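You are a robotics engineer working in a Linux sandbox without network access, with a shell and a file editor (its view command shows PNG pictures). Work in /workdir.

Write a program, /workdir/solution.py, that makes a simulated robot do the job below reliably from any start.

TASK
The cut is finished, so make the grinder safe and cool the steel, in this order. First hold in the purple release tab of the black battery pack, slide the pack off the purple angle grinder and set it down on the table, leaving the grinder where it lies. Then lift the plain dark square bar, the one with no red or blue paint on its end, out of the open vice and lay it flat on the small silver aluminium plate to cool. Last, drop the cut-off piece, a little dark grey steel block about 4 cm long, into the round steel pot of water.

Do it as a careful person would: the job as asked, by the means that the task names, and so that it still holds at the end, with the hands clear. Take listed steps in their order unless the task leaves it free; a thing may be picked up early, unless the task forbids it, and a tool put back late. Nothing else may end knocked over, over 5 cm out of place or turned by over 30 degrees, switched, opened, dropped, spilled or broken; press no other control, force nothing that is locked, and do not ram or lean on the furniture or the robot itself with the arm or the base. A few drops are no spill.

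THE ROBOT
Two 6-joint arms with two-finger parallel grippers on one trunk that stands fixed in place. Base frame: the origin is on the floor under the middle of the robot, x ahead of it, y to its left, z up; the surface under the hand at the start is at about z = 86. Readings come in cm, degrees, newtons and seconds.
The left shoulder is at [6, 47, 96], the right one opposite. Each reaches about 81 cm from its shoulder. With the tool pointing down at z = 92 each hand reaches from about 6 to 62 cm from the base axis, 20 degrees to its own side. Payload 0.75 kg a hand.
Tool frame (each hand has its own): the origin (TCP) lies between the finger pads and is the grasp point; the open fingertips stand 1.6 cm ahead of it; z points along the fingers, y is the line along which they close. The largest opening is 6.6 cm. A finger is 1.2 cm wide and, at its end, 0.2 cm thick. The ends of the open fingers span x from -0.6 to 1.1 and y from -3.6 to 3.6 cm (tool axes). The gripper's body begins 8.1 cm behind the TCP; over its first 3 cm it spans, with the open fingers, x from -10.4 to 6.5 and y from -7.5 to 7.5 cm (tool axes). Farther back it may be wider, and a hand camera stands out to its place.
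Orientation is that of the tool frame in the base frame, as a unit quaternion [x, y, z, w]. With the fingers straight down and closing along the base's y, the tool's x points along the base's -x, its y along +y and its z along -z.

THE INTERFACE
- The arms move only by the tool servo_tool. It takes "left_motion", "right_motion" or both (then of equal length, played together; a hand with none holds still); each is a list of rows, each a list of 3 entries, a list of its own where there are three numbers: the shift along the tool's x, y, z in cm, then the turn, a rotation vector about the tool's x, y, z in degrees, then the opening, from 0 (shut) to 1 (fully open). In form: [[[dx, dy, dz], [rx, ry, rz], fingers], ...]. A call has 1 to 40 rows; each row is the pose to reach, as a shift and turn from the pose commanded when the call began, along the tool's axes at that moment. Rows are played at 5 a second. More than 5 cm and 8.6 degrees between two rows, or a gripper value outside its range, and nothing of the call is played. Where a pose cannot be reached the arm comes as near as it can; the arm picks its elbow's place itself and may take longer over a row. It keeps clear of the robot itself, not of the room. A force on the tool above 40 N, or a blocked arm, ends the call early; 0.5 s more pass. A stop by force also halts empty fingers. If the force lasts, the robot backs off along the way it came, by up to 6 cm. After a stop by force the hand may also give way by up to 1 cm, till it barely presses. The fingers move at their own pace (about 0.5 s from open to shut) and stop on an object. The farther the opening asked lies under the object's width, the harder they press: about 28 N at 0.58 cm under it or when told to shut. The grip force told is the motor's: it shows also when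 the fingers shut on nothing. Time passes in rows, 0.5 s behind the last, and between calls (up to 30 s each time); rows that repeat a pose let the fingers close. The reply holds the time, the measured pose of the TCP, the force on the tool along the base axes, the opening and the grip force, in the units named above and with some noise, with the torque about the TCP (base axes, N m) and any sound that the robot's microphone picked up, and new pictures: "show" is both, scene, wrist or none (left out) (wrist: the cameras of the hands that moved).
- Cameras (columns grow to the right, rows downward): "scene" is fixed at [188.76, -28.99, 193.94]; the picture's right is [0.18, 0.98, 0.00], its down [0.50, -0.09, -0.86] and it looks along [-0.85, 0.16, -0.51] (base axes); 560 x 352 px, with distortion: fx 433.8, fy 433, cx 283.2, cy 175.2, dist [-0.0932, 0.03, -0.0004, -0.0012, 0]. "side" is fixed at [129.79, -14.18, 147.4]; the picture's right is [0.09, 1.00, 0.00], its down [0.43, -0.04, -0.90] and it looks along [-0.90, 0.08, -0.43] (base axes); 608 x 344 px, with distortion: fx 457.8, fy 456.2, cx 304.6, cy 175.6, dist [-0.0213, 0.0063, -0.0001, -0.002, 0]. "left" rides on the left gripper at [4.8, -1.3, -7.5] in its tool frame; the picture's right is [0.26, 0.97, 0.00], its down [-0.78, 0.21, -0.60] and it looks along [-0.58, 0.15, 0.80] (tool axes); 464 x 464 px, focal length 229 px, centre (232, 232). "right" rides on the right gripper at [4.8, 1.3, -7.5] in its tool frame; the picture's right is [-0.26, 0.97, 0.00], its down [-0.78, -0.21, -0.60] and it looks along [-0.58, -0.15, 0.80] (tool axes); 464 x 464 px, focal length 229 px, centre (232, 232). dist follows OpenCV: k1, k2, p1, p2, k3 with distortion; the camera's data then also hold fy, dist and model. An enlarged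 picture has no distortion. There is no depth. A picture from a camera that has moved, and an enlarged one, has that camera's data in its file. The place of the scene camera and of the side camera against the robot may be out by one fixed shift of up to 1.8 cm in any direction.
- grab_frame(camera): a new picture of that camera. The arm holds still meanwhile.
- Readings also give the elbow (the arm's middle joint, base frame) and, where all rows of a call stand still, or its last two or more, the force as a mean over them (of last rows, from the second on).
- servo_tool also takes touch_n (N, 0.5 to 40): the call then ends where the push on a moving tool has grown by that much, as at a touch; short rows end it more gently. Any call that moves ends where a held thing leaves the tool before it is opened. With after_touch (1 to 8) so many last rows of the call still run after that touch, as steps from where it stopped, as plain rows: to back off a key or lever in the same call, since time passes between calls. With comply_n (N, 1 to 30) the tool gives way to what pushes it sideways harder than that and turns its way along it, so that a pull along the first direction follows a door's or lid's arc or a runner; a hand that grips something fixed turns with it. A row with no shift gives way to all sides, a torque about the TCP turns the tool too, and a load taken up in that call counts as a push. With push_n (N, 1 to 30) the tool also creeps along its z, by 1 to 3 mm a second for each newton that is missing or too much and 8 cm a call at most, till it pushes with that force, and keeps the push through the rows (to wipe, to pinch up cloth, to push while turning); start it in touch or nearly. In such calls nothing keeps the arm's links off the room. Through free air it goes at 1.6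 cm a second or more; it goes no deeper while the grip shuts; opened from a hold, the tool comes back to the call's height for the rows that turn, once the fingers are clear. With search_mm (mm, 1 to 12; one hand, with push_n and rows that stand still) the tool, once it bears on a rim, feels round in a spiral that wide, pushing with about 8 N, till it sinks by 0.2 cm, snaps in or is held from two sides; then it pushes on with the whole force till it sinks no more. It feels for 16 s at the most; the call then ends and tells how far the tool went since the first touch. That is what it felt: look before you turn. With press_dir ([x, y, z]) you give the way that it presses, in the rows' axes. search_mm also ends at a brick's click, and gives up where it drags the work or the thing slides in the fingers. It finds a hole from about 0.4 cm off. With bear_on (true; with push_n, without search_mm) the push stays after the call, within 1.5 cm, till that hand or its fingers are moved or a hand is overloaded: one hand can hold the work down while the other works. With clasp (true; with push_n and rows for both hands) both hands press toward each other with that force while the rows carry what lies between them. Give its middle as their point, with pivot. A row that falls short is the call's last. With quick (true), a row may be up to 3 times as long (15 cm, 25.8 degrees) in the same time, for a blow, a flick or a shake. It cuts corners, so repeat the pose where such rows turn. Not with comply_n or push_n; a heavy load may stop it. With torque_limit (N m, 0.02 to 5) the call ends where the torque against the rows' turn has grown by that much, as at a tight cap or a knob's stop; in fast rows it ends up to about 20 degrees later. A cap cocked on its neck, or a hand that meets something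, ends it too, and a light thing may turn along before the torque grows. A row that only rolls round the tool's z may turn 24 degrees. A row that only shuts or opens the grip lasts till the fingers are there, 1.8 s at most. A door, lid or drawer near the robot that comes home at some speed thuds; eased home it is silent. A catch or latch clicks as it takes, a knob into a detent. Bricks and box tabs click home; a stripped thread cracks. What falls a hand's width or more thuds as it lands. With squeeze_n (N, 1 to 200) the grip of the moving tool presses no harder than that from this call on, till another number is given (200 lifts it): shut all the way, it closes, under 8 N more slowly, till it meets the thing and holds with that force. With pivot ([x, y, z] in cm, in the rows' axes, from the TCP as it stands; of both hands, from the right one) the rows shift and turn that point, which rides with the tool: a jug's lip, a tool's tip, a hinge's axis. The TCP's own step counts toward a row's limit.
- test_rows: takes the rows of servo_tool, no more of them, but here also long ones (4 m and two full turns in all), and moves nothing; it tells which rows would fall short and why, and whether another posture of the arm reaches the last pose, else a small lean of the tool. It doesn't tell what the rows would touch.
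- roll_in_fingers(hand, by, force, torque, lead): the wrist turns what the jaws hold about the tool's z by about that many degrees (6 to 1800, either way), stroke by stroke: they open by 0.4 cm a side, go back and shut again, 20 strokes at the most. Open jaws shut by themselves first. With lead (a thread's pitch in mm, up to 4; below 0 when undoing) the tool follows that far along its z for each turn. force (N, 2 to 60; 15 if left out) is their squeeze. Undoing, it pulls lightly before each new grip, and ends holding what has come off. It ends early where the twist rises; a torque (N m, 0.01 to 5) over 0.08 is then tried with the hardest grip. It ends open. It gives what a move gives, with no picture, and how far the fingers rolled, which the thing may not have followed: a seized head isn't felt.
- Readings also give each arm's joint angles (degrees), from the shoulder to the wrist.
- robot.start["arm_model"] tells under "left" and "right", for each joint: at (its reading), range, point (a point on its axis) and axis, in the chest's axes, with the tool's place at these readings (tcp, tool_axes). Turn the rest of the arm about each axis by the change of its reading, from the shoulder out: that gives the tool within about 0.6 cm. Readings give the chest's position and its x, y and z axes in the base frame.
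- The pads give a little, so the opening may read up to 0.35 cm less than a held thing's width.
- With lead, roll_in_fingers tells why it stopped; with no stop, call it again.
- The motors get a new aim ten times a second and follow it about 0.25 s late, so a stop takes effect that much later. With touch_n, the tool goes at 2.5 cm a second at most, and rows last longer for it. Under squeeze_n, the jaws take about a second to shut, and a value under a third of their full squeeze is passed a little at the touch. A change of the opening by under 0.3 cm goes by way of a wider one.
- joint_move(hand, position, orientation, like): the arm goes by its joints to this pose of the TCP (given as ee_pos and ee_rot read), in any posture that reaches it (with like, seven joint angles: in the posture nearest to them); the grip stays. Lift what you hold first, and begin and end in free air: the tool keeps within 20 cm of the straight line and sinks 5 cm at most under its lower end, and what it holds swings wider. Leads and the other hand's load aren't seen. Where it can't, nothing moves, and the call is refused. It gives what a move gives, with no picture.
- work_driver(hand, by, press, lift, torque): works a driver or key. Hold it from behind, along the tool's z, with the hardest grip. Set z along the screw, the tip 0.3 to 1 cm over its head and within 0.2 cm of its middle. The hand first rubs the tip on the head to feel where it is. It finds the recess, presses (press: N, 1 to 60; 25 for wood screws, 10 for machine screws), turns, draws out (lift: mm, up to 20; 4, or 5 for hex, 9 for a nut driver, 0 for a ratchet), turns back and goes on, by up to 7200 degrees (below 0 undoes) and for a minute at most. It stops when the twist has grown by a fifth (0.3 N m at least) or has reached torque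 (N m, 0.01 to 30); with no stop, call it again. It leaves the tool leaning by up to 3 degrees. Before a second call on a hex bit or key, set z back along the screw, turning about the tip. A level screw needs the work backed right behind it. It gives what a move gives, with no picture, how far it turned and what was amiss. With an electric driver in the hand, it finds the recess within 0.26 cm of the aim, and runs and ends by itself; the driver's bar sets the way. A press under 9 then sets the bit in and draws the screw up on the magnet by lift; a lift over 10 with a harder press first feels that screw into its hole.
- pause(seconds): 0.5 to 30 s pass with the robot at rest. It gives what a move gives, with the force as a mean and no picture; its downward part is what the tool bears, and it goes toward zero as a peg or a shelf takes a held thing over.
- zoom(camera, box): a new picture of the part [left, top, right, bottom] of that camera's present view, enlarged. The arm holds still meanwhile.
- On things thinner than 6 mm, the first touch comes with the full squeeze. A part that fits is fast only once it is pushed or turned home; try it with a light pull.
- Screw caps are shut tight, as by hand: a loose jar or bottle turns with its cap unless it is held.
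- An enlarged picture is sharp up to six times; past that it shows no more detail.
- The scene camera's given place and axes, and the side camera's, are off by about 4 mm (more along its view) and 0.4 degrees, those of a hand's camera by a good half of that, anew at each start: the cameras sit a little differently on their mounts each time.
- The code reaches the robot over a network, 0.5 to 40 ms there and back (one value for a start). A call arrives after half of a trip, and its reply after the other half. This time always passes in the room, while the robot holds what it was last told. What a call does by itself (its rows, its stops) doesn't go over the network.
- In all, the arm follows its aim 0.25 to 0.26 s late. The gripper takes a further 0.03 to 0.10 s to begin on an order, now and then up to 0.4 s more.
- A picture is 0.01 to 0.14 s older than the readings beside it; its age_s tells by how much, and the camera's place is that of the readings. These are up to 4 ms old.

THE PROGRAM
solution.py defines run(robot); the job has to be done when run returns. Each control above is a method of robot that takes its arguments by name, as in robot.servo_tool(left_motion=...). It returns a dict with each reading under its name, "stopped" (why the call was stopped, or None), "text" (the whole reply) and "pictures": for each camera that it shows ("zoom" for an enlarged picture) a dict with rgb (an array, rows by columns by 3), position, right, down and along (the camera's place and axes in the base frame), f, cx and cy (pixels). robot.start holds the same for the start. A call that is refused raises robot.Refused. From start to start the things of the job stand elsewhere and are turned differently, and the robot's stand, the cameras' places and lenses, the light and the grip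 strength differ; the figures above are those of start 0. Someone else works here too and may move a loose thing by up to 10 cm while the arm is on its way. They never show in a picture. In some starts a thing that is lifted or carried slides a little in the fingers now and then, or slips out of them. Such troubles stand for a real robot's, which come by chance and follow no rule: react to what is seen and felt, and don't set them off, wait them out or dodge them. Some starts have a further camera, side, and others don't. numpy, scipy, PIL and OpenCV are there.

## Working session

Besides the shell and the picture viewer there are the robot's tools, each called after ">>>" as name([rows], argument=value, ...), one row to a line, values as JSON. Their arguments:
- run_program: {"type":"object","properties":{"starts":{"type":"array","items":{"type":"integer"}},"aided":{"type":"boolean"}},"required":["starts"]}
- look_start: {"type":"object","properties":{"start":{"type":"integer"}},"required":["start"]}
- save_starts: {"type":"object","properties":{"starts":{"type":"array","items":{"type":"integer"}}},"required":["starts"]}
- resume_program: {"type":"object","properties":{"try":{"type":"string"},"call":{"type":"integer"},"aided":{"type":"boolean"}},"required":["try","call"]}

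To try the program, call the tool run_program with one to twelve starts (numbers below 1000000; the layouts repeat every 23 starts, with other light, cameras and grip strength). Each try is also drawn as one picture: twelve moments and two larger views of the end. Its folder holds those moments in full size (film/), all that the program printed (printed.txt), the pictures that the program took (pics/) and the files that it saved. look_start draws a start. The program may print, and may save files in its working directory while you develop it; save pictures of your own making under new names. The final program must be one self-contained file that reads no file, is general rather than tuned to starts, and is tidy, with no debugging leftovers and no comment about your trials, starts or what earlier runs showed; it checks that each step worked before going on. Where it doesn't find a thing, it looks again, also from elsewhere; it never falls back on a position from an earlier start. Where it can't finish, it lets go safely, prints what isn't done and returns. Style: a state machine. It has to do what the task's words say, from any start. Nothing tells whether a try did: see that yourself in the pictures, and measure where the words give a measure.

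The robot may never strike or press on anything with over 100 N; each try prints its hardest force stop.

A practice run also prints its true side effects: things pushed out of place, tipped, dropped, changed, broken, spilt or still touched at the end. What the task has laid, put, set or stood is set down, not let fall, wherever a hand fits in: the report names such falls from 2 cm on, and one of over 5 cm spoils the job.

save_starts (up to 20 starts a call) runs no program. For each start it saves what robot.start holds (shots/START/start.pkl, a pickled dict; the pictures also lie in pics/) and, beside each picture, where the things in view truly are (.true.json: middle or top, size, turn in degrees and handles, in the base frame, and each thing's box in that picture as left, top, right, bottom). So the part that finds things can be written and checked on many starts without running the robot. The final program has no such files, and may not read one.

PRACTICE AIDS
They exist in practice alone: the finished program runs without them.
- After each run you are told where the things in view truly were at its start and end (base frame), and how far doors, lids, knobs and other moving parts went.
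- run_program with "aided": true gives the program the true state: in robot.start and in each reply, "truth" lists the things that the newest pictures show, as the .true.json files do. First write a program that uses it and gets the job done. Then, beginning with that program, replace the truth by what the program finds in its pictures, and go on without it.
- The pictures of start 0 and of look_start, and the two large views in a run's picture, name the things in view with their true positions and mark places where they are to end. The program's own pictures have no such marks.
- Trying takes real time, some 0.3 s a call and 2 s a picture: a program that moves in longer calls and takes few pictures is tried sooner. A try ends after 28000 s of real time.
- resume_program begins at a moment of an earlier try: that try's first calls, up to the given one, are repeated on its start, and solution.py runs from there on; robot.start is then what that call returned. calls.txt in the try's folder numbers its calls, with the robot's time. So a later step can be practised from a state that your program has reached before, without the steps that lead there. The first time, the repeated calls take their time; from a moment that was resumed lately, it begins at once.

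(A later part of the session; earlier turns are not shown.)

```bash
cd /workdir; cat src/a_geom.py src/b_things.py src/c_vision.py
```

```text
from collections import Counter, namedtuple
from functools import lru_cache
from itertools import product

import cv2
import numpy as np
from scipy.spatial.transform import Rotation

# ---------------------------------------------------------------- geometry (cm, degrees)

X, Y, Z = np.eye(3)
DOWN = np.diag([-1.0, 1.0, -1.0])


def vec(*a):
    return np.array(a, float)


def unit(v):
    return v / (np.linalg.norm(v, axis=-1, keepdims=True) + 1e-12)


def rot(turn):
    x, y, z = np.radians(turn)
    angle = np.sqrt(x * x + y * y + z * z) + 1e-12
    K = np.array([[0, -z, y], [z, 0, -x], [-y, x, 0]]) / angle
    return np.eye(3) + np.sin(angle) * K + (1 - np.cos(angle)) * K @ K


def rotvec(R):
    return Rotation.from_matrix(R).as_rotvec(degrees=True)


def angle_about(axis, a, b):
    """The turn about `axis` that takes the direction a toward b."""
    return np.degrees(np.arctan2(np.linalg.det([axis, a, b]), a @ b - (a @ axis) * (b @ axis)))


def wrap(angle, period=360.0):
    return (angle + period / 2) % period - period / 2


class Pose:
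    """A rigid frame: `pose(points)` maps into the parent, `a @ b` chains, `~a` inverts."""

    def __init__(self, p=(0, 0, 0), R=None):
        self.p = np.array(p, float)
        self.R = np.eye(3) if R is None else np.array(R, float)

    def __call__(self, points):
        return np.asarray(points, float) @ self.R.T + self.p

    def __matmul__(self, other):
        return Pose(self(other.p), self.R @ other.R)

    def __invert__(self):
        return Pose(-self.R.T @ self.p, self.R.T)

    def moved(self, shift=(0, 0, 0), turn=(0, 0, 0)):
        """Shifted, and turned about its own origin, along the parent's axes."""
        return Pose(self.p + shift, rot(turn) @ self.R)

    @property
    def yaw(self):
        return np.degrees(np.arctan2(self.R[1, 0], self.R[0, 0]))


def placed(x, y, z, yaw):
    return Pose((x, y, z), rot(yaw * Z))


# ---------------------------------------------------------------- shapes

class Box:
    """A box with edges rounded by r. `weight` says how well its edges show (0: it only hides)."""

    def __init__(self, x, y, z, r=0.0, weight=1.0):
        self.lo, self.hi = np.array([x, y, z], float).T
        self.r, self.weight = r, weight

    def edges(self, eye, spacing):
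        lo, hi = self.lo + self.r, self.hi - self.r
        for k in range(3):
            i, j = (k + 1) % 3, (k + 2) % 3
            for si, sj in ((-1, -1), (-1, 1), (1, -1), (1, 1)):
                a, b = si * np.eye(3)[i], sj * np.eye(3)[j]
                middle = np.where(a + b > 0, hi, lo)
                middle[k] = (lo[k] + hi[k]) / 2
                to_eye = eye - middle
                facing = vec(to_eye @ a, to_eye @ b) - self.r
                if facing.max() <= 0:
                    continue
                length = hi[k] - lo[k]
                n = int(np.clip(round(length / (spacing * np.linalg.norm(to_eye))), 1, 40))
                tangent = np.eye(3)[k]
                if facing.min() > 0:
                    out, weight = unit(a + b), self.weight * (0.7 if self.r < 0.1 else 0.3)
                else:
                    out, weight = unit(np.cross(tangent, to_eye)), self.weight
                    out = out * np.sign(out @ (a + b))
                s = ((np.arange(n) + 0.5) / n - 0.5) * length
                yield middle + self.r * out + s[:, None] * tangent, np.tile(tangent, (n, 1)), length / n, weight

    def corners(self):
        return np.array(list(product(*zip(self.lo, self.hi))))

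    def hides(self, eye, points):
        margin = 0.3 * self.r + 0.02
        ray = points - eye
        ray = np.where(np.abs(ray) < 1e-9, 1e-9, ray)
        a, b = (self.lo + margin - eye) / ray, (self.hi - margin - eye) / ray
        near, far = np.minimum(a, b).max(1), np.maximum(a, b).min(1)
        return (near < far) & (near < 1) & (far > 0)

    def distance(self, points):
        q = np.maximum(self.lo - points, points - self.hi)
        return np.linalg.norm(np.maximum(q, 0), axis=-1) + np.minimum(q.max(-1), 0)


class Cylinder:
    """A cylinder along one of the frame's axes; `rings` are the ends whose outline shows."""

    def __init__(self, axis, centre, span, radius, weight=1.0, rings=(0, 1), sides=True, bore=-np.inf):
        self.k, self.span, self.radius, self.bore = axis, span, radius, bore
        self.weight, self.rings, self.sides = weight, rings, sides
        self.axis = np.eye(3)[axis]
        self.centre = np.insert(vec(*centre), axis, 0.0)

    def edges(self, eye, spacing):
        u, v = np.eye(3)[(self.k + 1) % 3], np.eye(3)[(self.k + 2) % 3]
        to_eye = eye - self.centre
        step = spacing * np.linalg.norm(to_eye - np.mean(self.span) * self.axis)
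        n = int(np.clip(2 * np.pi * self.radius / step, 8, 60))
        angle = 2 * np.pi * np.arange(n)[:, None] / n
        radial = np.cos(angle) * u + np.sin(angle) * v
        for end in self.rings:
            points = self.centre + self.span[end] * self.axis + self.radius * radial
            shows = (((eye - points) * radial).sum(1) > 0) | ((eye[self.k] - self.span[end]) * (end - 0.5) > 0)
            yield points[shows], np.cross(self.axis, radial)[shows], min(2 * np.pi / n, 0.3) * self.radius, self.weight
        across = to_eye - (to_eye @ self.axis) * self.axis
        cos = self.radius / np.linalg.norm(across)
        if self.sides and cos < 1:
            length = self.span[1] - self.span[0]
            n = int(np.clip(round(length / step), 1, 40))
            s = self.span[0] + (np.arange(n)[:, None] + 0.5) / n * length
            for side in (-1, 1):
                out = cos * unit(across) + side * np.sqrt(1 - cos ** 2) * np.cross(self.axis, unit(across))
                yield self.centre + self.radius * out + s * self.axis, np.tile(self.axis, (n, 1)), length / n, self.weight

    def corners(self):
        ring = [rot(turn * self.axis) @ np.roll(self.axis, 1) * self.radius for turn in range(0, 360, 20)]
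        return np.array([self.centre + end * self.axis + out for end in self.span for out in ring])

    def hides(self, eye, points):
        ray, start = points - eye, eye - self.centre
        along = np.where(np.abs(ray[:, self.k]) < 1e-9, 1e-9, ray[:, self.k])
        a, b = (self.span[0] + 0.02 - eye[self.k]) / along, (self.span[1] - 0.02 - eye[self.k]) / along
        ray, start = ray * (1 - self.axis), start * (1 - self.axis)
        qa, qb = (ray ** 2).sum(1) + 1e-12, ray @ start
        root = qb ** 2 - qa * (start @ start - (self.radius - 0.03) ** 2)
        half = np.sqrt(np.maximum(root, 0))
        near = np.maximum(np.minimum(a, b), (-qb - half) / qa)
        far = np.minimum(np.maximum(a, b), (-qb + half) / qa)
        through = [np.linalg.norm(start + t[:, None] * ray, axis=1) < self.bore for t in (near, np.minimum(far, 1))]
        return (root > 0) & (near < far) & (near < 1) & (far > 0) & ~(through[0] & through[1])

    def distance(self, points):
        along, out = points[..., self.k], np.linalg.norm((points - self.centre) * (1 - self.axis), axis=-1)
        q = np.stack([np.maximum(self.bore - out, out - self.radius),
                      np.maximum(self.span[0] - along, along - self.span[1])], -1)
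        return np.linalg.norm(np.maximum(q, 0), axis=-1) + np.minimum(q.max(-1), 0)


# ---------------------------------------------------------------- the things (origins under their middles)

TABLE = 86.0
FLOORS = {"vice": 8.5, "plate": 0.4, "pot": 0.4}      # how high each of these bears what lies on or in it
BEDS = {"bar": ("vice", "plate", None), "piece": (None, "pot", "plate")}    # where these may lie; None is the table
PACK_SEAT = Pose((-14.0, 0, 0.85))                    # the pack on its rails, in the grinder's frame
JAW_SEAT = Pose((-4.1, 0, 0), rot(90 * Z))            # between the jaws, in the vice's frame

# `period` is the turn after which a thing looks the same; `step` is the grid on which it is sought.
Kind = namedtuple("Kind", "parts size period step")


def pack_parts(x=0.0, z=0.0):
    """The battery pack: body, grey shoe (toward +x), top of the release tab (toward -x) and lamps."""
    return [Box((x - 2.5, x + 2), (-3.55, 3.55), (z, z + 10.5), 0.5),
            Box((x + 2, x + 2.6), (-3, 3), (z + 0.3, z + 9.8), 0.2),
            Box((x - 3.17, x - 2.5), (-1.5, 1.5), (z + 10, z + 10.1)),
            *(Box((x - 1, x - 0.48), (y - 0.4, y + 0.4), (z + 10.5, z + 10.57)) for y in (-1.2, 0, 1.2))]


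GRINDER = [Box((-11.1, -9), (-3.65, 3.65), (0.05, 8.42), 0.5),
           Box((-16.4, -11.1), (-3.4, 3.4), (0, 0.8), 0.2, 0.5),
           Cylinder(0, (0, 3.55), (-9, -1), 2.7, 1, ()),
           Cylinder(0, (0, 3.55), (1, 9), 3.1, 1, ()),
           Cylinder(2, (13.1, 0), (0, 8), 3.0, 0),
           Cylinder(1, (13.1, 3.3), (-14, -5), 1.4, 0.5, ()),
           Cylinder(2, (13.1, 0), (8.25, 8.45), 6.2, 1, (1,), False),
           Cylinder(2, (13.1, 0), (8.45, 8.5), 4.1, 1, (1,), False)]
VICE = [Box((-9.8, 9.8), (-7.5, 7.5), (0, 1.3), 0.4),
        Box((-9.3, -5.3), (-5, 5), (1.3, 9.35), 0.4),
        Box((-6.1, -5.3), (-5, 5), (8.5, 9.5)),
        Box((-5.3, -2.9), (-5, 5), (1.4, 8.5)),
        Box((-2.3, 0.3), (-5, 5), (8.5, 9.5)),
        Box((0.3, 3.7), (-5, 5), (3.1, 9.4), 0.4),
        Box((-2.9, 9.7), (-4, 4), (1.4, 3)),
        Box((7.7, 9.7), (-2.4, 2.4), (3, 7.4), 0.4),
        Cylinder(0, (0, 5.6), (3.7, 14.5), 0.85, 0.3, ()),
        Cylinder(0, (0, 5.6), (14.5, 16.9), 1.2, 0.5),
        Box((15, 16.5), (-6.5, 6.5), (3.8, 7.4), 0, 0),
        *(Cylinder(2, (x, y), (1.3, 1.55), 1.05, 1, (1,), False) for x in (-7.3, 6.7) for y in (-6.2, 6.2))]
POT = [Cylinder(2, (0, 0), (0.3, 12.7), 6.2, 0.5, (0,), bore=5.9),
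       Cylinder(2, (0, 0), (12.7, 12.9), 6.45, 1, (1,), False, bore=5.9),
       Cylinder(2, (0, 0), (12.9, 12.95), 5.9, 1, (1,), False, bore=5.9)]

KINDS = {"grinder with pack": Kind(GRINDER + pack_parts(PACK_SEAT.p[0], PACK_SEAT.p[2]), vec(35, 13, 11), 360, 1.5),
         "grinder": Kind(GRINDER, vec(35, 13, 9), 360, 1.5),
         "pack": Kind(pack_parts(), vec(5.2, 7.1, 10.5), 360, 0.8),
         "vice": Kind(VICE, vec(20, 15, 9.5), 360, 1.2),
         "pot": Kind(POT, vec(13, 13, 13), 0, 0.8),
         "plate": Kind([Box((-7.5, 7.5), (-5, 5), (0, 0.4))], vec(15, 10, 0.4), 180, 0.8),
         "bar": Kind([Box((-11, 11), (-0.6, 0.6), (0, 1.2))], vec(22, 1.2, 1.2), 180, 0.6),
         "piece": Kind([Box((-2, 2), (-0.6, 0.6), (0, 1.2))], vec(4, 1.2, 1.2), 180, 0.4)}


def lump(z0, x0, y0, z1, x1=None, y1=None):
    """The eight corners of a body whose rectangular section changes evenly from z0 to z1."""
    return np.array([(x, y, z) for z, xs, ys in ((z0, x0, y0), (z1, x1 or x0, y1 or y0)) for x in xs for y in ys], float)


def bounds(name):
    x, y, z = KINDS[name].size
    return lump(0, (-x / 2, x / 2), (-y / 2, y / 2), z)


def fill(corners, spacing=1.5):
    """Points spread through a lump."""
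    cube = corners.reshape(2, 2, 2, 3)
    for axis in range(3):
        a, b = cube.take([0], axis), cube.take([1], axis)
        count = int(np.linalg.norm(b - a, axis=-1).max() / spacing) + 2
        cube = np.concatenate([a + (b - a) * s for s in np.linspace(0, 1, count)], axis)
    return cube.reshape(-1, 3)


# ---------------------------------------------------------------- pictures

# Points on the edges of things, each with the stretch of edge that it stands for.
Marks = namedtuple("Marks", "points spans weights owner")


def outline(things, eye, spacing):
    """The edges of the (name, pose) pairs that show from `eye`, about `spacing` radians apart."""
    parts = [(owner, part, pose) for owner, (name, pose) in enumerate(things) for part in KINDS[name].parts]
    rows = [np.c_[pose(points), tangents @ pose.R.T * length, np.tile((weight, owner, k), (len(points), 1))]
            for k, (owner, part, pose) in enumerate(parts) if part.weight
            for points, tangents, length, weight in part.edges((~pose)(eye), spacing)]
    rows = np.vstack(rows + [np.zeros((0, 9))])
    for k, (_, part, pose) in enumerate(parts):
        rows = rows[(rows[:, 8] == k) | ~part.hides((~pose)(eye), (~pose)(rows[:, :3]))]
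    return Marks(rows[:, :3], rows[:, 3:6], rows[:, 6], rows[:, 7].astype(int))


def only(marks, chosen):
    return Marks(*(column[chosen] for column in marks))


class View:
    """One picture: where its camera is, and how plainly edges of each direction show in it."""

    DIRECTIONS = 12
    BLURS = vec(1.2, 1.8, 2.7, 4.0, 6.0)
    TONES = np.array([[0.3, 0.5, 0.2], [1, -1, 0], [-0.5, -0.5, 1]], "f4")

    def __init__(self, camera, picture):
        self.camera, self.rgb = camera, picture["rgb"]
        self.f, self.centre = picture["f"], vec(picture["cx"], picture["cy"]) - 0.5
        axes = np.array([picture["right"], picture["down"], picture["along"]]).T
        self.told = self.pose = Pose(picture["position"], Rotation.from_matrix(axes).as_matrix())
        self.height, self.width = self.rgb.shape[:2]
        self.open = np.pad(np.ones((self.height - 6, self.width - 6), "u1"), 3)
        self.tones = cv2.GaussianBlur(np.log(self.rgb.astype("f4") + 25) @ self.TONES.T, (0, 0), 0.7)
        self.ridges, self.faint = self.find_ridges()
        self.blurred = {}

    def find_ridges(self):
        """For each direction, thin lines where the picture changes across it; and the change that is just noise."""
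        dx, dy = (cv2.Sobel(self.tones, cv2.CV_32F, i, 1 - i, scale=1 / 8) for i in (1, 0))
        v, u = np.mgrid[-5:6, -5:6]
        strengths, crests = [], []
        for angle in np.pi * np.arange(self.DIRECTIONS) / self.DIRECTIONS:
            c, s = float(np.cos(angle)), float(np.sin(angle))
            streak = np.exp(-0.5 * ((u * c + v * s) / 2.5) ** 2 - 0.5 * ((v * c - u * s) / 0.5) ** 2)
            change = cv2.filter2D(dy * c - dx * s, -1, streak / streak.sum())
            strength = np.sqrt(cv2.transform(change * change, np.ones((1, 3))))
            beside = [cv2.warpAffine(strength, np.array([[1, 0, -k * s], [0, 1, k * c]]), (self.width, self.height))
                      for k in (-1, 1)]
            strengths.append(strength)
            crests.append((strength >= beside[0]) & (strength > beside[1]))
        strengths = np.array(strengths)
        faint = 0.006 + 2 * float(np.median(strengths[:, ::4, ::4]))
        crests = np.array(crests) & (strengths > 0.85 * strengths.max(0))
        return crests * strengths ** 2 / (strengths ** 2 + faint ** 2), faint

    def evidence(self, blur):
        """For each direction and pixel, up to 1 for an edge of that direction within `blur` pixels."""
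        blur = self.BLURS[np.abs(np.log(self.BLURS / blur)).argmin()]
        if blur not in self.blurred:
            near = np.array([cv2.GaussianBlur(layer * self.open, (0, 0), blur) for layer in self.ridges])
            near = np.minimum(near * np.float32(2.5 * blur), 1)
            self.blurred[blur] = 1.25 * (near - near.mean(0))
        return self.blurred[blur]

    def depth(self, points):
        return (points - self.pose.p) @ self.pose.R[:, 2]

    def project(self, points):
        local = (points - self.pose.p) @ self.pose.R
        return self.f * local[..., :2] / np.maximum(local[..., 2:], 0.3) + self.centre

    def cover(self, mask, points, margin):
        """Clears in `mask` what the hull of `points` hides, and `margin` pixels round it."""
        points = points[self.depth(points) > 0.5]
        if len(points) > 2:
            hull = cv2.convexHull(np.clip(self.project(points), -9000, 9000).astype("i4"))
            cv2.fillConvexPoly(mask, hull, 0)
            cv2.polylines(mask, [hull], True, 0, int(2 * margin) + 1)

    def index(self, u, v):
        return np.clip(v + 0.5, 0, self.height - 1).astype("i4") * self.width + np.clip(u + 0.5, 0, self.width - 1).astype("i4")

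    def shows(self, points):
        return (self.open.take(self.index(*self.project(points).T)) > 0) & (self.depth(points) > 1)

    def strokes(self, marks):
        """The marks in pixels: places, half stretches, offsets of their direction's layer, and weights."""
        places = self.project(marks.points)
        halves = self.project(marks.points + marks.spans / 2) - places
        layers = np.round(np.arctan2(halves[:, 1], halves[:, 0]) / np.pi * self.DIRECTIONS).astype("i4") % self.DIRECTIONS
        weights = marks.weights * np.minimum(np.linalg.norm(halves, axis=1) / 4, 1)
        return places, halves, layers * self.open.size, weights

    def match(self, marks, reach):
        """For each mark: its normal, how far along that the picture's edge lies, and how sure that is."""
        places, halves, _, _ = self.strokes(marks)
        normals = unit(halves) @ np.array([[0, 1.0], [-1, 0]])
        offsets = np.arange(-int(2.5 * reach + 2), int(2.5 * reach + 2) + 0.1, 0.5)
        grid = (places[:, None, None] + offsets[:, None, None] * normals[:, None, None]
                + np.linspace(-0.8, 0.8, 5)[:, None] * halves[:, None, None])
        profile = cv2.remap(self.tones, grid.reshape(len(places), -1, 2).astype("f4"), None, cv2.INTER_LINEAR,
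                            borderMode=cv2.BORDER_REPLICATE).reshape(len(places), -1, 5, 3).mean(2)
        change = np.linalg.norm(profile[:, 2:] - profile[:, :-2], axis=-1)
        a, b, c = change[:, :-2], change[:, 1:-1], change[:, 2:]
        peaks = offsets[2:-2] + 0.5 * np.clip(0.5 * (a - c) / (a - 2 * b + c - 1e-9), -0.5, 0.5)
        votes = ((b >= a) & (b > c)) * b ** 2 / (b ** 2 + (1.5 * self.faint) ** 2) * (1 + 5 * np.minimum(b, 0.2))
        votes = votes * np.exp(-0.5 * (peaks / reach) ** 2)
        total = votes.sum(1)
        return normals, (votes * peaks).sum(1) / (total + 1e-9), total / (total + 0.3)


class Search:
    """Seeks one thing, lying at a given height, in several views at once."""

    def __init__(self, name, height, views, masks):
        self.name, self.kind, self.height = name, KINDS[name], height
        self.views, self.masks = views, masks
        self.layers = {}

    def rate(self, x, y, yaw, shifts, tolerance):
        """The share of the thing's edges that the pictures bear out, for each shift from (x, y)."""
        pose, total = placed(x, y, self.height, yaw), np.zeros(len(shifts), "c8")
        slack = np.abs(shifts).max() + self.kind.size.max() / 2
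        for k, (view, mask) in enumerate(zip(self.views, self.masks)):
            depth, place = view.depth(pose.p), view.project(pose.p)
            beyond = np.maximum(-place, place - (view.width, view.height)).max()
            if depth < 2 or beyond > 2 * slack * view.f / depth:
                continue
            blur = view.BLURS[np.abs(np.log(view.BLURS * depth / (tolerance * view.f))).argmin()]
            if (k, blur) not in self.layers:
                self.layers[k, blur] = ((view.evidence(blur) + np.complex64(1j)) * mask).ravel()
            spacing = np.clip(self.kind.size.max() / 12 / depth, 3 / view.f, None)
            marks = outline([(self.name, pose)], view.pose.p, spacing)
            _, halves, layers, _ = view.strokes(marks)
            weights = marks.weights * np.linalg.norm(halves, axis=1)
            local = ((marks.points - view.pose.p) @ view.pose.R).astype("f4")
            moved = (shifts @ view.pose.R[:2]).astype("f4")
            scale = np.float32(view.f) / np.maximum(moved[:, 2:] + local[:, 2], 0.3)
            u, v = ((moved[:, i:i + 1] + local[:, i]) * scale + np.float32(view.centre[i]) for i in (0, 1))
            total += self.layers[k, blur].take(layers + view.index(u, v)) @ (weights / (weights.sum() + 1e-9)).astype("c8")
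        return total.real / np.maximum(total.imag + 0.1, 0.75)

    def best(self, x, y, yaws, reach, step, tolerance):
        line = np.arange(-round(reach / step), round(reach / step) + 1) * step
        shifts = np.stack(np.meshgrid(line, line), -1).reshape(-1, 2)
        for yaw in yaws:
            rates = self.rate(x, y, yaw, shifts, tolerance)
            yield rates.max(), x + shifts[rates.argmax(), 0], y + shifts[rates.argmax(), 1], yaw

    def run(self, centre, reach, yaw=0.0, swing=180.0):
        """The likeliest places within `reach` (x, y) of `centre` and `swing` of `yaw`, as (rate, pose), best first."""
        step, period = self.kind.step, self.kind.period
        turn = np.degrees(2.6 * step / np.hypot(*self.kind.size[:2]))
        swing = min(swing, period / 2)
        yaws = yaw + np.linspace(-swing, swing, 2 * int(np.ceil(swing / turn)) + 1)
        side = max(0.4 * min(np.linalg.norm(view.pose.p - centre) for view in self.views), 8.0)
        counts = np.ceil(2 * np.ones(2) * reach / side).astype(int)
        xs, ys = (centre[i] + (np.ones(2) * reach)[i] * ((2 * np.arange(n) + 1) / n - 1) for i, n in enumerate(counts))
        rough = sorted((found for x in xs for y in ys
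                        for found in self.best(x, y, yaws, np.max(reach / counts), step, 0.5 * step)), reverse=True)
        leads = []
        for found in rough:
            if len(leads) < 6 and all(np.hypot(found[1] - lead[1], found[2] - lead[2]) > 2 * step
                                      or abs(wrap(found[3] - lead[3], period or 1)) > 3 * turn for lead in leads):
                leads.append(found)
        for share, tolerance in ((0.4, 0.3 * step), (0.15, 0.15)):
            turns = share * turn * (np.arange(-2, 3) if period else np.zeros(1))
            leads = [max(self.best(x, y, yaw + turns, 3 * share * step, share * step, tolerance)) for _, x, y, yaw in leads]
        return [(float(rate), placed(x, y, self.height, yaw)) for rate, x, y, yaw in sorted(leads, reverse=True)]
```

```bash
cd /workdir; cat src/d_arm.py src/e_world.py
```

```text
# ---------------------------------------------------------------- an arm

TIPS = 1.6        # how far the fingertips stand ahead of the TCP
WIDEST = 6.6
EYE = vec(4.8, 0, -7.5)
FINGER = np.array([(x * side, y, z) for z, section in ((TIPS, ((0.6, 0), (0.6, 0.25))), (-4.6, ((2.8, 0.4), (1.7, 2.2))),
                                                       (-8.1, ((2.2, -0.3), (2, 2.6))))
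                   for side in (-1, 1) for x, y in section])
HOUSING = [lump(-8.1, (-2.8, 2.8), (-7.5, 7.5), -11.3),
           lump(-9.4, (-11.1, -6), (-2.2, 2.2), -13.6),
           lump(-11, (-7, 2.8), (-2.6, 2.6), -14),
           lump(-14, (-2.8, 2.8), (-2.8, 2.8), -22),
           lump(-7.3, (2.8, 6.5), (-2.4, 2.4), -10)]


def fingers(opening):
    """The fingers as lumps in the tool's frame."""
    return [(FINGER[first:first + 8] + opening / 2 * Y) * (1, side, 1) for side in (-1, 1) for first in (0, 4)]


@lru_cache
def hand_points(opening):
    return np.vstack([fill(part, 1) for part in fingers(opening)] + [fill(part, 2) for part in HOUSING])


class Trouble(Exception):
    """A step did not go as planned."""


class Arm:
    """Moves one hand to true poses, allowing for the joints' offsets, sag and friction."""

    def __init__(self, robot, side):
        self.robot, self.side = robot, side
        model = robot.start["arm_model"][side]
        chest = Pose(robot.start["chest position"], np.array(robot.start["chest axes"]).T)
        self.used = [i for i, (lo, hi) in enumerate(model["range"]) if hi > lo]
        self.home = np.array(model["at"])[self.used]
        self.limits = np.array(model["range"])[self.used]
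        self.points = chest(model["point"])[self.used]
        self.axes = unit(np.array(model["axis"])[self.used] @ chest.R.T)
        self.tool = chest @ Pose(model["tcp"], Rotation.from_matrix(np.array(model["tool_axes"]).T).as_matrix())
        self.shoulder = self.points[1]
        self.offset = np.zeros(6)         # true joint angles less the readings
        self.opening = WIDEST             # what the fingers are told
        self.load = None                  # the held thing's name, and its pose in the tool's frame
        self.heard = ""
        self.read(robot.start)
        self.goal, self.play = self.q, np.zeros(6)

    def read(self, reply):
        self.q = np.array(reply[self.side + "_joint angles"])[self.used]
        self.width = reply[self.side + "_gripper_width"]

    # ---- kinematics

    def links(self, q):
        frames = [Pose()]
        for axis, point, turn in zip(self.axes, self.points, q - self.home):
            R = rot(axis * turn)
            frames.append(frames[-1] @ Pose(point - R @ point, R))
        return frames

    def fk(self, q):
        return self.links(q)[-1] @ self.tool

    @property
    def pose(self):
        return self.fk(self.q + self.offset)

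    def hinges(self, q):
        """Each joint's axis and a point on it."""
        return [(frame.R @ axis, frame(point)) for frame, axis, point in zip(self.links(q), self.axes, self.points)]

    def ik(self, pose, stretch=0.98):
        """The readings that put the tool truly at `pose`, elbow up; None if there are none."""
        a, (_, shoulder, elbow, _, wrist, _) = self.axes, self.points
        aim = (pose @ ~self.tool)(wrist) - shoulder
        upper, fore = elbow - shoulder, wrist - elbow
        cos = (aim @ aim - upper @ upper - fore @ fore) / (2 * np.linalg.norm(upper) * np.linalg.norm(fore))
        if abs(cos) > stretch:
            return None
        d = np.zeros(6)
        d[0] = angle_about(a[0], np.cross(a[1], Z), aim)
        d[2] = np.degrees(np.arccos(cos)) - angle_about(a[2], upper, fore)
        d[1] = angle_about(a[1], upper + rot(a[2] * d[2]) @ fore, rot(-a[0] * d[0]) @ aim)
        rest = (rot(a[0] * d[0]) @ rot(a[1] * d[1]) @ rot(a[2] * d[2])).T @ pose.R @ self.tool.R.T
        roll = rest @ a[5]
        d[3] = angle_about(a[3], a[5], roll)
        d[4] = angle_about(a[4], a[5], rot(-a[3] * d[3]) @ roll)
        d[5] = angle_about(a[5], a[4], (rot(a[3] * d[3]) @ rot(a[4] * d[4])).T @ rest @ a[4])
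        q = wrap(self.home + d - self.offset)
        return q if np.all((q > self.limits[:, 0] + 2) & (q < self.limits[:, 1] - 2)) and q[4] > 10 else None

    def easy_ik(self, pose):
        """As ik, but only for postures that leave room to move about."""
        q = self.ik(pose, 0.92)
        roomy = q is not None and np.all((q > self.limits[:, 0] + 10) & (q < self.limits[:, 1] - 8))
        return q if roomy and q[4] > 22 and abs(q[3]) < 80 else None

    # ---- its shape

    def limbs(self, q):
        """The upper arm and the forearm as lumps in the base frame."""
        _, (axis, shoulder), (_, elbow), _, (_, wrist), _ = self.hinges(q + self.offset)
        return [Pose(a, np.c_[np.cross(axis, unit(b - a)), axis, unit(b - a)])(
            lump(-3, (-thick, thick), (-thick, thick), np.linalg.norm(b - a) + 3))
            for a, b, thick in ((shoulder, elbow, 5.5), (elbow, wrist, 3.5))]

    def held(self):
        return [self.load[1](bounds(self.load[0]))] if self.load else []

    def body(self, q):
        """Points through the forearm, the hand and its load."""
        hand = np.vstack([hand_points(self.opening)] + [fill(part) for part in self.held()])
        return np.vstack([self.fk(q + self.offset)(hand), fill(self.limbs(q)[1], 5)])

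    # ---- motion

    def give(self, q):
        """How far each joint sags at `q`, and how far friction holds it back from there."""
        out = np.linalg.norm((self.links(q)[4](self.points[4]) - self.shoulder)[:2])
        return vec(0, 0.6 + 0.024 * out, 0.45, 0, 0, 0), vec(0.15, 0.05 + 0.023 * out, 0.48, 0.25, 0.25, 0.2)

    def follow(self, path, free=True, hold=2):
        """Plays joint goals. A `free` move is one through air, so where it ends tells how the joints sag."""
        back = ~self.fk(self.goal - self.give(self.goal)[0] + self.play)
        previous, rows = self.q if free else self.goal, []
        for q in path:
            sag, friction = self.give(q)
            self.play = np.clip(self.play + 10 * (q - previous), -friction, friction)
            step, previous = back @ self.fk(q - sag + self.play), q
            rows.append([step.p.tolist(), rotvec(step.R).tolist(), self.opening / WIDEST])
        reply = self.robot.servo_tool(**{self.side + "_motion": rows + rows[-1:] * hold})
        self.read(reply)
        self.heard += str(reply.get("heard", ""))
        self.goal = self.q if free or reply["stopped"] else path[-1]
        self.play = sag if reply["stopped"] else np.clip(self.play + path[-1] - self.goal, -friction, friction)
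        if reply["stopped"]:
            raise Trouble(reply["stopped"])

    def straight(self, start, end, step):
        """Joint goals along the straight line between two poses; None if it leaves the arm's reach."""
        shift, turn = end.p - start.p, rotvec(end.R @ start.R.T)
        count = min(int(max(np.linalg.norm(shift), np.linalg.norm(turn) / 2.5) / step) + 1, 36)
        path = [self.ik(start.moved(shift * k / count, turn * k / count)) for k in range(1, count + 1)]
        return None if any(q is None for q in path) else path

    def line(self, end, step=1.2, free=True):
        path = self.straight(self.pose if free else self.fk(self.goal + self.offset), end, step)
        if path is None:
            raise Trouble("a pose is out of reach")
        self.follow(path, free)

    def settle(self, pose, within=0.2, tries=3):
        for _ in range(tries):
            if np.linalg.norm(self.pose.p - pose.p) > within:
                self.line(pose)

    def swing(self, corners):
        """Goes by the joints through the given readings."""
        path = [self.q]
        for q in corners:
            start, end = self.fk(path[-1]), self.fk(q)
            count = int(max(np.abs((q - path[-1]) / (2, 2, 3, 4, 4, 5)).max(), np.linalg.norm(end.p - start.p) / 2.2,
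                            np.linalg.norm(rotvec(end.R @ start.R.T)) / 5)) + 1
            path += list(np.linspace(path[-1], q, count + 1)[1:])
        for first in range(1, len(path), 24):
            self.follow(path[first:first + 24])

    def grip(self, opening):
        """Opens or shuts the fingers where the hand is."""
        self.opening = opening
        self.follow([self.goal], free=False, hold=5)

    def lower(self, pose, farthest):
        """Goes down past `pose` until something bears the hand up, then stops pressing."""
        self.line(pose.moved(1.0 * Z), 0.5)
        start = self.pose
        for depth in np.arange(0.35, 1.0 + farthest, 0.35):
            self.line(start.moved(-depth * Z), free=False)
            if self.pose.p[2] - (start.p[2] - depth) > 0.55:
                return self.follow([self.q])
        raise Trouble("nothing bore the load where it was to be set down")


# ---------------------------------------------------------------- what is known of the scene

class World:
    """A Kalman filter over the things' places, the joints' offsets and the cameras' mounting errors."""

    def __init__(self, arms):
        self.arms = arms
        self.anchors = {}                 # where each thing was last found
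        self.random = np.random.default_rng(0)
        spreads = {name: (1, 1, 1) for name in KINDS}
        spreads.update({camera: (0.35,) * 3 + (0.3,) * 3 for camera in ("scene", "side")})
        for side in arms:
            spreads.update({side: (0.15,) * 3 + (0.2,) * 3, side + " joints": (2, 0.4, 0.5, 4, 1.5, 3.5)})
        ends = np.cumsum([len(spread) for spread in spreads.values()])
        self.slots = {key: slice(end - len(spread), end) for (key, spread), end in zip(spreads.items(), ends)}
        self.x = np.zeros(ends[-1])
        self.P = np.diag(np.concatenate(list(spreads.values())) ** 2.0)
        shared = np.zeros((len(self.x), 3))
        shared[self.slots["scene"]][:3] = shared[self.slots["side"]][:3] = 0.8 * np.eye(3)
        self.P += shared @ shared.T
        self.last_q = {side: arm.q for side, arm in arms.items()}
        for arm in arms.values():         # the readings are off by degrees, but only by millimetres at the fingers
            typical = Pose(arm.shoulder + 41 * X, DOWN)
            rows = np.zeros((3, len(self.x)))
            rows[:, self.slots[arm.side + " joints"]] = np.radians(
                [np.cross(axis, typical.p - point) for axis, point in arm.hinges(arm.ik(typical))]).T
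            self.P = self.narrowed(rows.T @ rows / 0.5 ** 2)

    def narrowed(self, information):
        P = np.linalg.solve(np.eye(len(self.x)) + self.P @ information, self.P)
        return (P + P.T) / 2

    def __contains__(self, name):
        return name in self.anchors

    def __getitem__(self, name):
        x, y, yaw = self.x[self.slots[name]]
        return self.anchors[name].moved((x, y, 0), yaw * Z)

    def put(self, name, pose, spread=0.7):
        slot = self.slots[name]
        self.anchors[name] = pose
        self.x[slot] = self.P[slot, :] = self.P[:, slot] = 0
        self.P[slot, slot] = np.diag([spread, spread, np.degrees(2 * spread / KINDS[name].size[0])]) ** 2

    def forget(self, name):
        self.anchors.pop(name, None)

    def doubt(self, arm):
        """How uncertain the hand's orientation still is, in degrees."""
        slot = self.slots[arm.side + " joints"]
        axes = np.array([axis for axis, _ in arm.hinges(arm.q)])
        return np.sqrt(np.trace(axes.T @ self.P[slot, slot] @ axes))

    # ---- from the unknowns to pixels

    def aim(self, view):
        """Gives the view its camera's pose as now estimated."""
        error = self.x[self.slots[view.camera]]
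        view.pose = view.told @ Pose(error[:3], rot(error[3:])) if view.camera in self.arms else view.told.moved(*error.reshape(2, 3))
        if view.camera in self.arms:
            arm = self.arms[view.camera]
            view.pose = arm.fk(view.q + self.x[self.slots[arm.side + " joints"]]) @ ~arm.fk(view.q) @ view.pose

    def marks(self, view, names, pixels):
        """The visible edges of the named things; their owners count through the known things."""
        self.aim(view)
        marks = outline([(name, self[name]) for name in self.anchors], view.pose.p, pixels / view.f)
        named = np.array([name in names for name in self.anchors], bool)
        return only(marks, named[marks.owner] & view.shows(marks.points))

    def jacobian(self, view, marks):
        """How far each mark moves in the picture for a unit of each unknown."""
        speed = np.zeros((len(marks.points), len(self.x), 3))

        def turning(axis, origin):
            return np.radians(np.cross(axis, marks.points - origin))

        axes = view.pose.R.T if view.camera in self.arms else np.eye(3)
        first = self.slots[view.camera].start
        for k, axis in enumerate(axes):
            speed[:, first + k], speed[:, first + 3 + k] = -axis, -turning(axis, view.pose.p)
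        if view.camera in self.arms:
            arm, slot = self.arms[view.camera], self.slots[view.camera + " joints"]
            speed[:, slot] = -np.stack([turning(*hinge) for hinge in arm.hinges(view.q + self.x[slot])], 1)
        for owner, name in enumerate(self.anchors):
            own, first = marks.owner == owner, self.slots[name].start
            speed[own, first], speed[own, first + 1] = X, Y
            speed[own, first + 2] = turning(Z, self[name].p)[own] * bool(KINDS[name].period)
        local, speed = (marks.points - view.pose.p) @ view.pose.R, speed @ view.pose.R
        flow = speed[..., :2] - speed[..., 2:] * (local[:, None, :2] / local[:, None, 2:])
        return (view.f * flow / local[:, None, 2:]).transpose(0, 2, 1)

    # ---- learning from a picture

    def align(self, view, names, prior):
        """Moves the unknowns, within their uncertainty, to where the edges fit the picture best."""
        root = np.linalg.cholesky(self.P)
        for spread in (1.3, 0.3):
            marks = self.marks(view, names, 12)
            if len(marks.points) < 8:
                return
            flow = self.jacobian(view, marks) @ root
            _, sizes, basis = np.linalg.svd(flow.reshape(-1, len(self.x)), full_matrices=False)
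            sizes = sizes / np.sqrt(len(flow))
            if sizes[0] * spread < 1.3:
                return
            basis, sizes = basis[sizes > 0.4], sizes[sizes > 0.4]
            flow, so_far = (flow @ basis.T).astype("f4"), basis @ np.linalg.solve(root, self.x - prior)
            places, _, layers, weights = view.strokes(marks)
            best, step = np.zeros((1, len(sizes))), np.full(len(sizes), spread)
            for blur in view.BLURS[view.BLURS <= sizes[0] * spread][::-1]:
                count = (3000 if len(best) > 1 else 12000) // len(best)
                trials = np.repeat(best, count, 0)
                trials = np.vstack([0 * step, best, trials + step * self.random.normal(size=trials.shape)]).astype("f4")
                u, v = (np.float32(places[:, i]) + trials @ flow[:, i].T for i in (0, 1))
                rates = view.evidence(blur).take(layers + view.index(u, v)) @ np.float32(weights / (weights.sum() + 10))
                best = trials[np.argsort(((trials + so_far) ** 2).sum(1) / 250 - rates)[:40]]
                step = np.minimum(0.5 * step, 0.6 * blur / sizes)
            self.x = self.x + root @ (best[0] @ basis)

    def refine(self, view, names, prior):
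        """Draws the edges onto the picture's; gives the uncertainty that is left."""
        P = self.P
        for reach in (3, 2, 1.5, 1.2, 1):
            marks = self.marks(view, names, 8)
            if not len(marks.points):
                break
            normals, offsets, sure = view.match(marks, reach)
            weights = view.strokes(marks)[3]
            weights = weights * sure / (1 + np.bincount(marks.owner, weights) / 25)[marks.owner]
            weights = weights / (0.7 ** 2 + (0.06 * view.f / view.depth(marks.points)) ** 2)
            J = np.einsum("ni,nik->nk", normals, self.jacobian(view, marks))
            P = self.narrowed(J.T @ (J * weights[:, None]))
            self.x = prior + P @ (J.T @ (weights * (offsets + J @ (self.x - prior))))
        return P

    def support(self, views, names):
        """For each named thing in view: the share of its edges that the pictures bear out, and their amount."""
        amounts, sums = np.zeros((2, len(self.anchors)))
        for view in views:
            marks = self.marks(view, names, 8)
            places, _, layers, weights = view.strokes(marks)
            found = view.evidence(1.8).take(layers + view.index(*places.T))
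            np.add.at(amounts, marks.owner, weights)
            np.add.at(sums, marks.owner, weights * found)
        return {name: (total / amount, amount) for name, total, amount in zip(self.anchors, sums, amounts) if amount > 1}

    def share(self, views, name, change=Pose()):
        """How well the views bear a thing out where it is thought to be, or after a `change` in its own frame."""
        anchor = self.anchors[name]
        self.anchors[name] = anchor @ change
        share, amount = self.support(views, [name]).get(name, (0, 0))
        self.anchors[name] = anchor
        return share * min(amount / (2 * KINDS[name].size[0]), 1)

    def absorb(self, view, names):
        """Learns from those of the named things that one view shows where they were."""
        prior = self.x.copy()
        self.align(view, names, prior)
        P = self.refine(view, names, prior)
        support = self.support([view], names)
        borne_out = [name for name, (share, _) in support.items() if share > 0.25]
        if not borne_out:
            self.x, P = prior, self.P
        elif len(borne_out) < len(support):
            P = self.refine(view, borne_out, prior)
        self.P = P
        for side, arm in self.arms.items():
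            arm.offset = self.x[self.slots[side + " joints"]].copy()

    def admit(self, view):
        """Readies a new picture: blanks the robot out of it and allows for play in the joints."""
        view.q = self.arms[view.camera].q if view.camera in self.arms else None
        self.aim(view)
        for side, arm in self.arms.items():
            own = side == view.camera
            if own:
                travel = min(np.abs(arm.q - self.last_q[side]).max() / 15, 1.0)
                slot, self.last_q[side] = self.slots[side + " joints"], arm.q
                self.P[slot, slot] += (0.1 + travel) * np.diag(vec(0.12, 0.1, 0.1, 0.2, 0.2, 0.2) ** 2)
            shape = fingers(arm.width) + arm.held() + ([] if own else HOUSING)
            for corners in [arm.pose(part) for part in shape] + ([] if own else arm.limbs(arm.q)):
                view.cover(view.open, fill(corners, 4), 8 if own else 3)

    def uncovered(self, view, *names):
        """The part of a view that neither the robot nor a known thing takes up, but for those named."""
        mask = view.open.copy()
        self.aim(view)
        for other in set(self.anchors) - {"plate", *names}:
            for part in KINDS[other].parts:
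                view.cover(mask, self[other](part.corners()), 2)
        return mask

    def search(self, name, views, centre, reach, on=None, **turned):
        """The likeliest places of a thing that lies on the table, or on the thing named by `on`."""
        masks = [self.uncovered(view, name, on) for view in views]
        if on == "pot":
            for view, mask in zip(views, masks):
                walls = np.ones_like(mask)
                view.cover(walls, self["pot"](POT[-1].corners()), 0)
                mask[walls > 0] = 0
        return Search(name, TABLE + FLOORS.get(on, 0.0), views, masks).run(centre, reach, **turned)

    def clutter(self, views, patches):
        """For each patch of points on the table: how much edge shows there, from 0 where it is bare to 1."""
        total, count = np.zeros(len(patches)), np.zeros(len(patches))
        for view in views:
            mask, edges = self.uncovered(view), cv2.dilate(view.ridges.max(0), np.ones((5, 5))) > 0.7
            for k, points in enumerate(patches):
                pixels = view.index(*view.project(points).T)
                pixels = pixels[(mask.take(pixels) > 0) & (view.depth(points) > 1)]
                total[k], count[k] = total[k] + edges.take(pixels).sum(), count[k] + len(pixels)
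        return (total + 1) / (count + 1)
```

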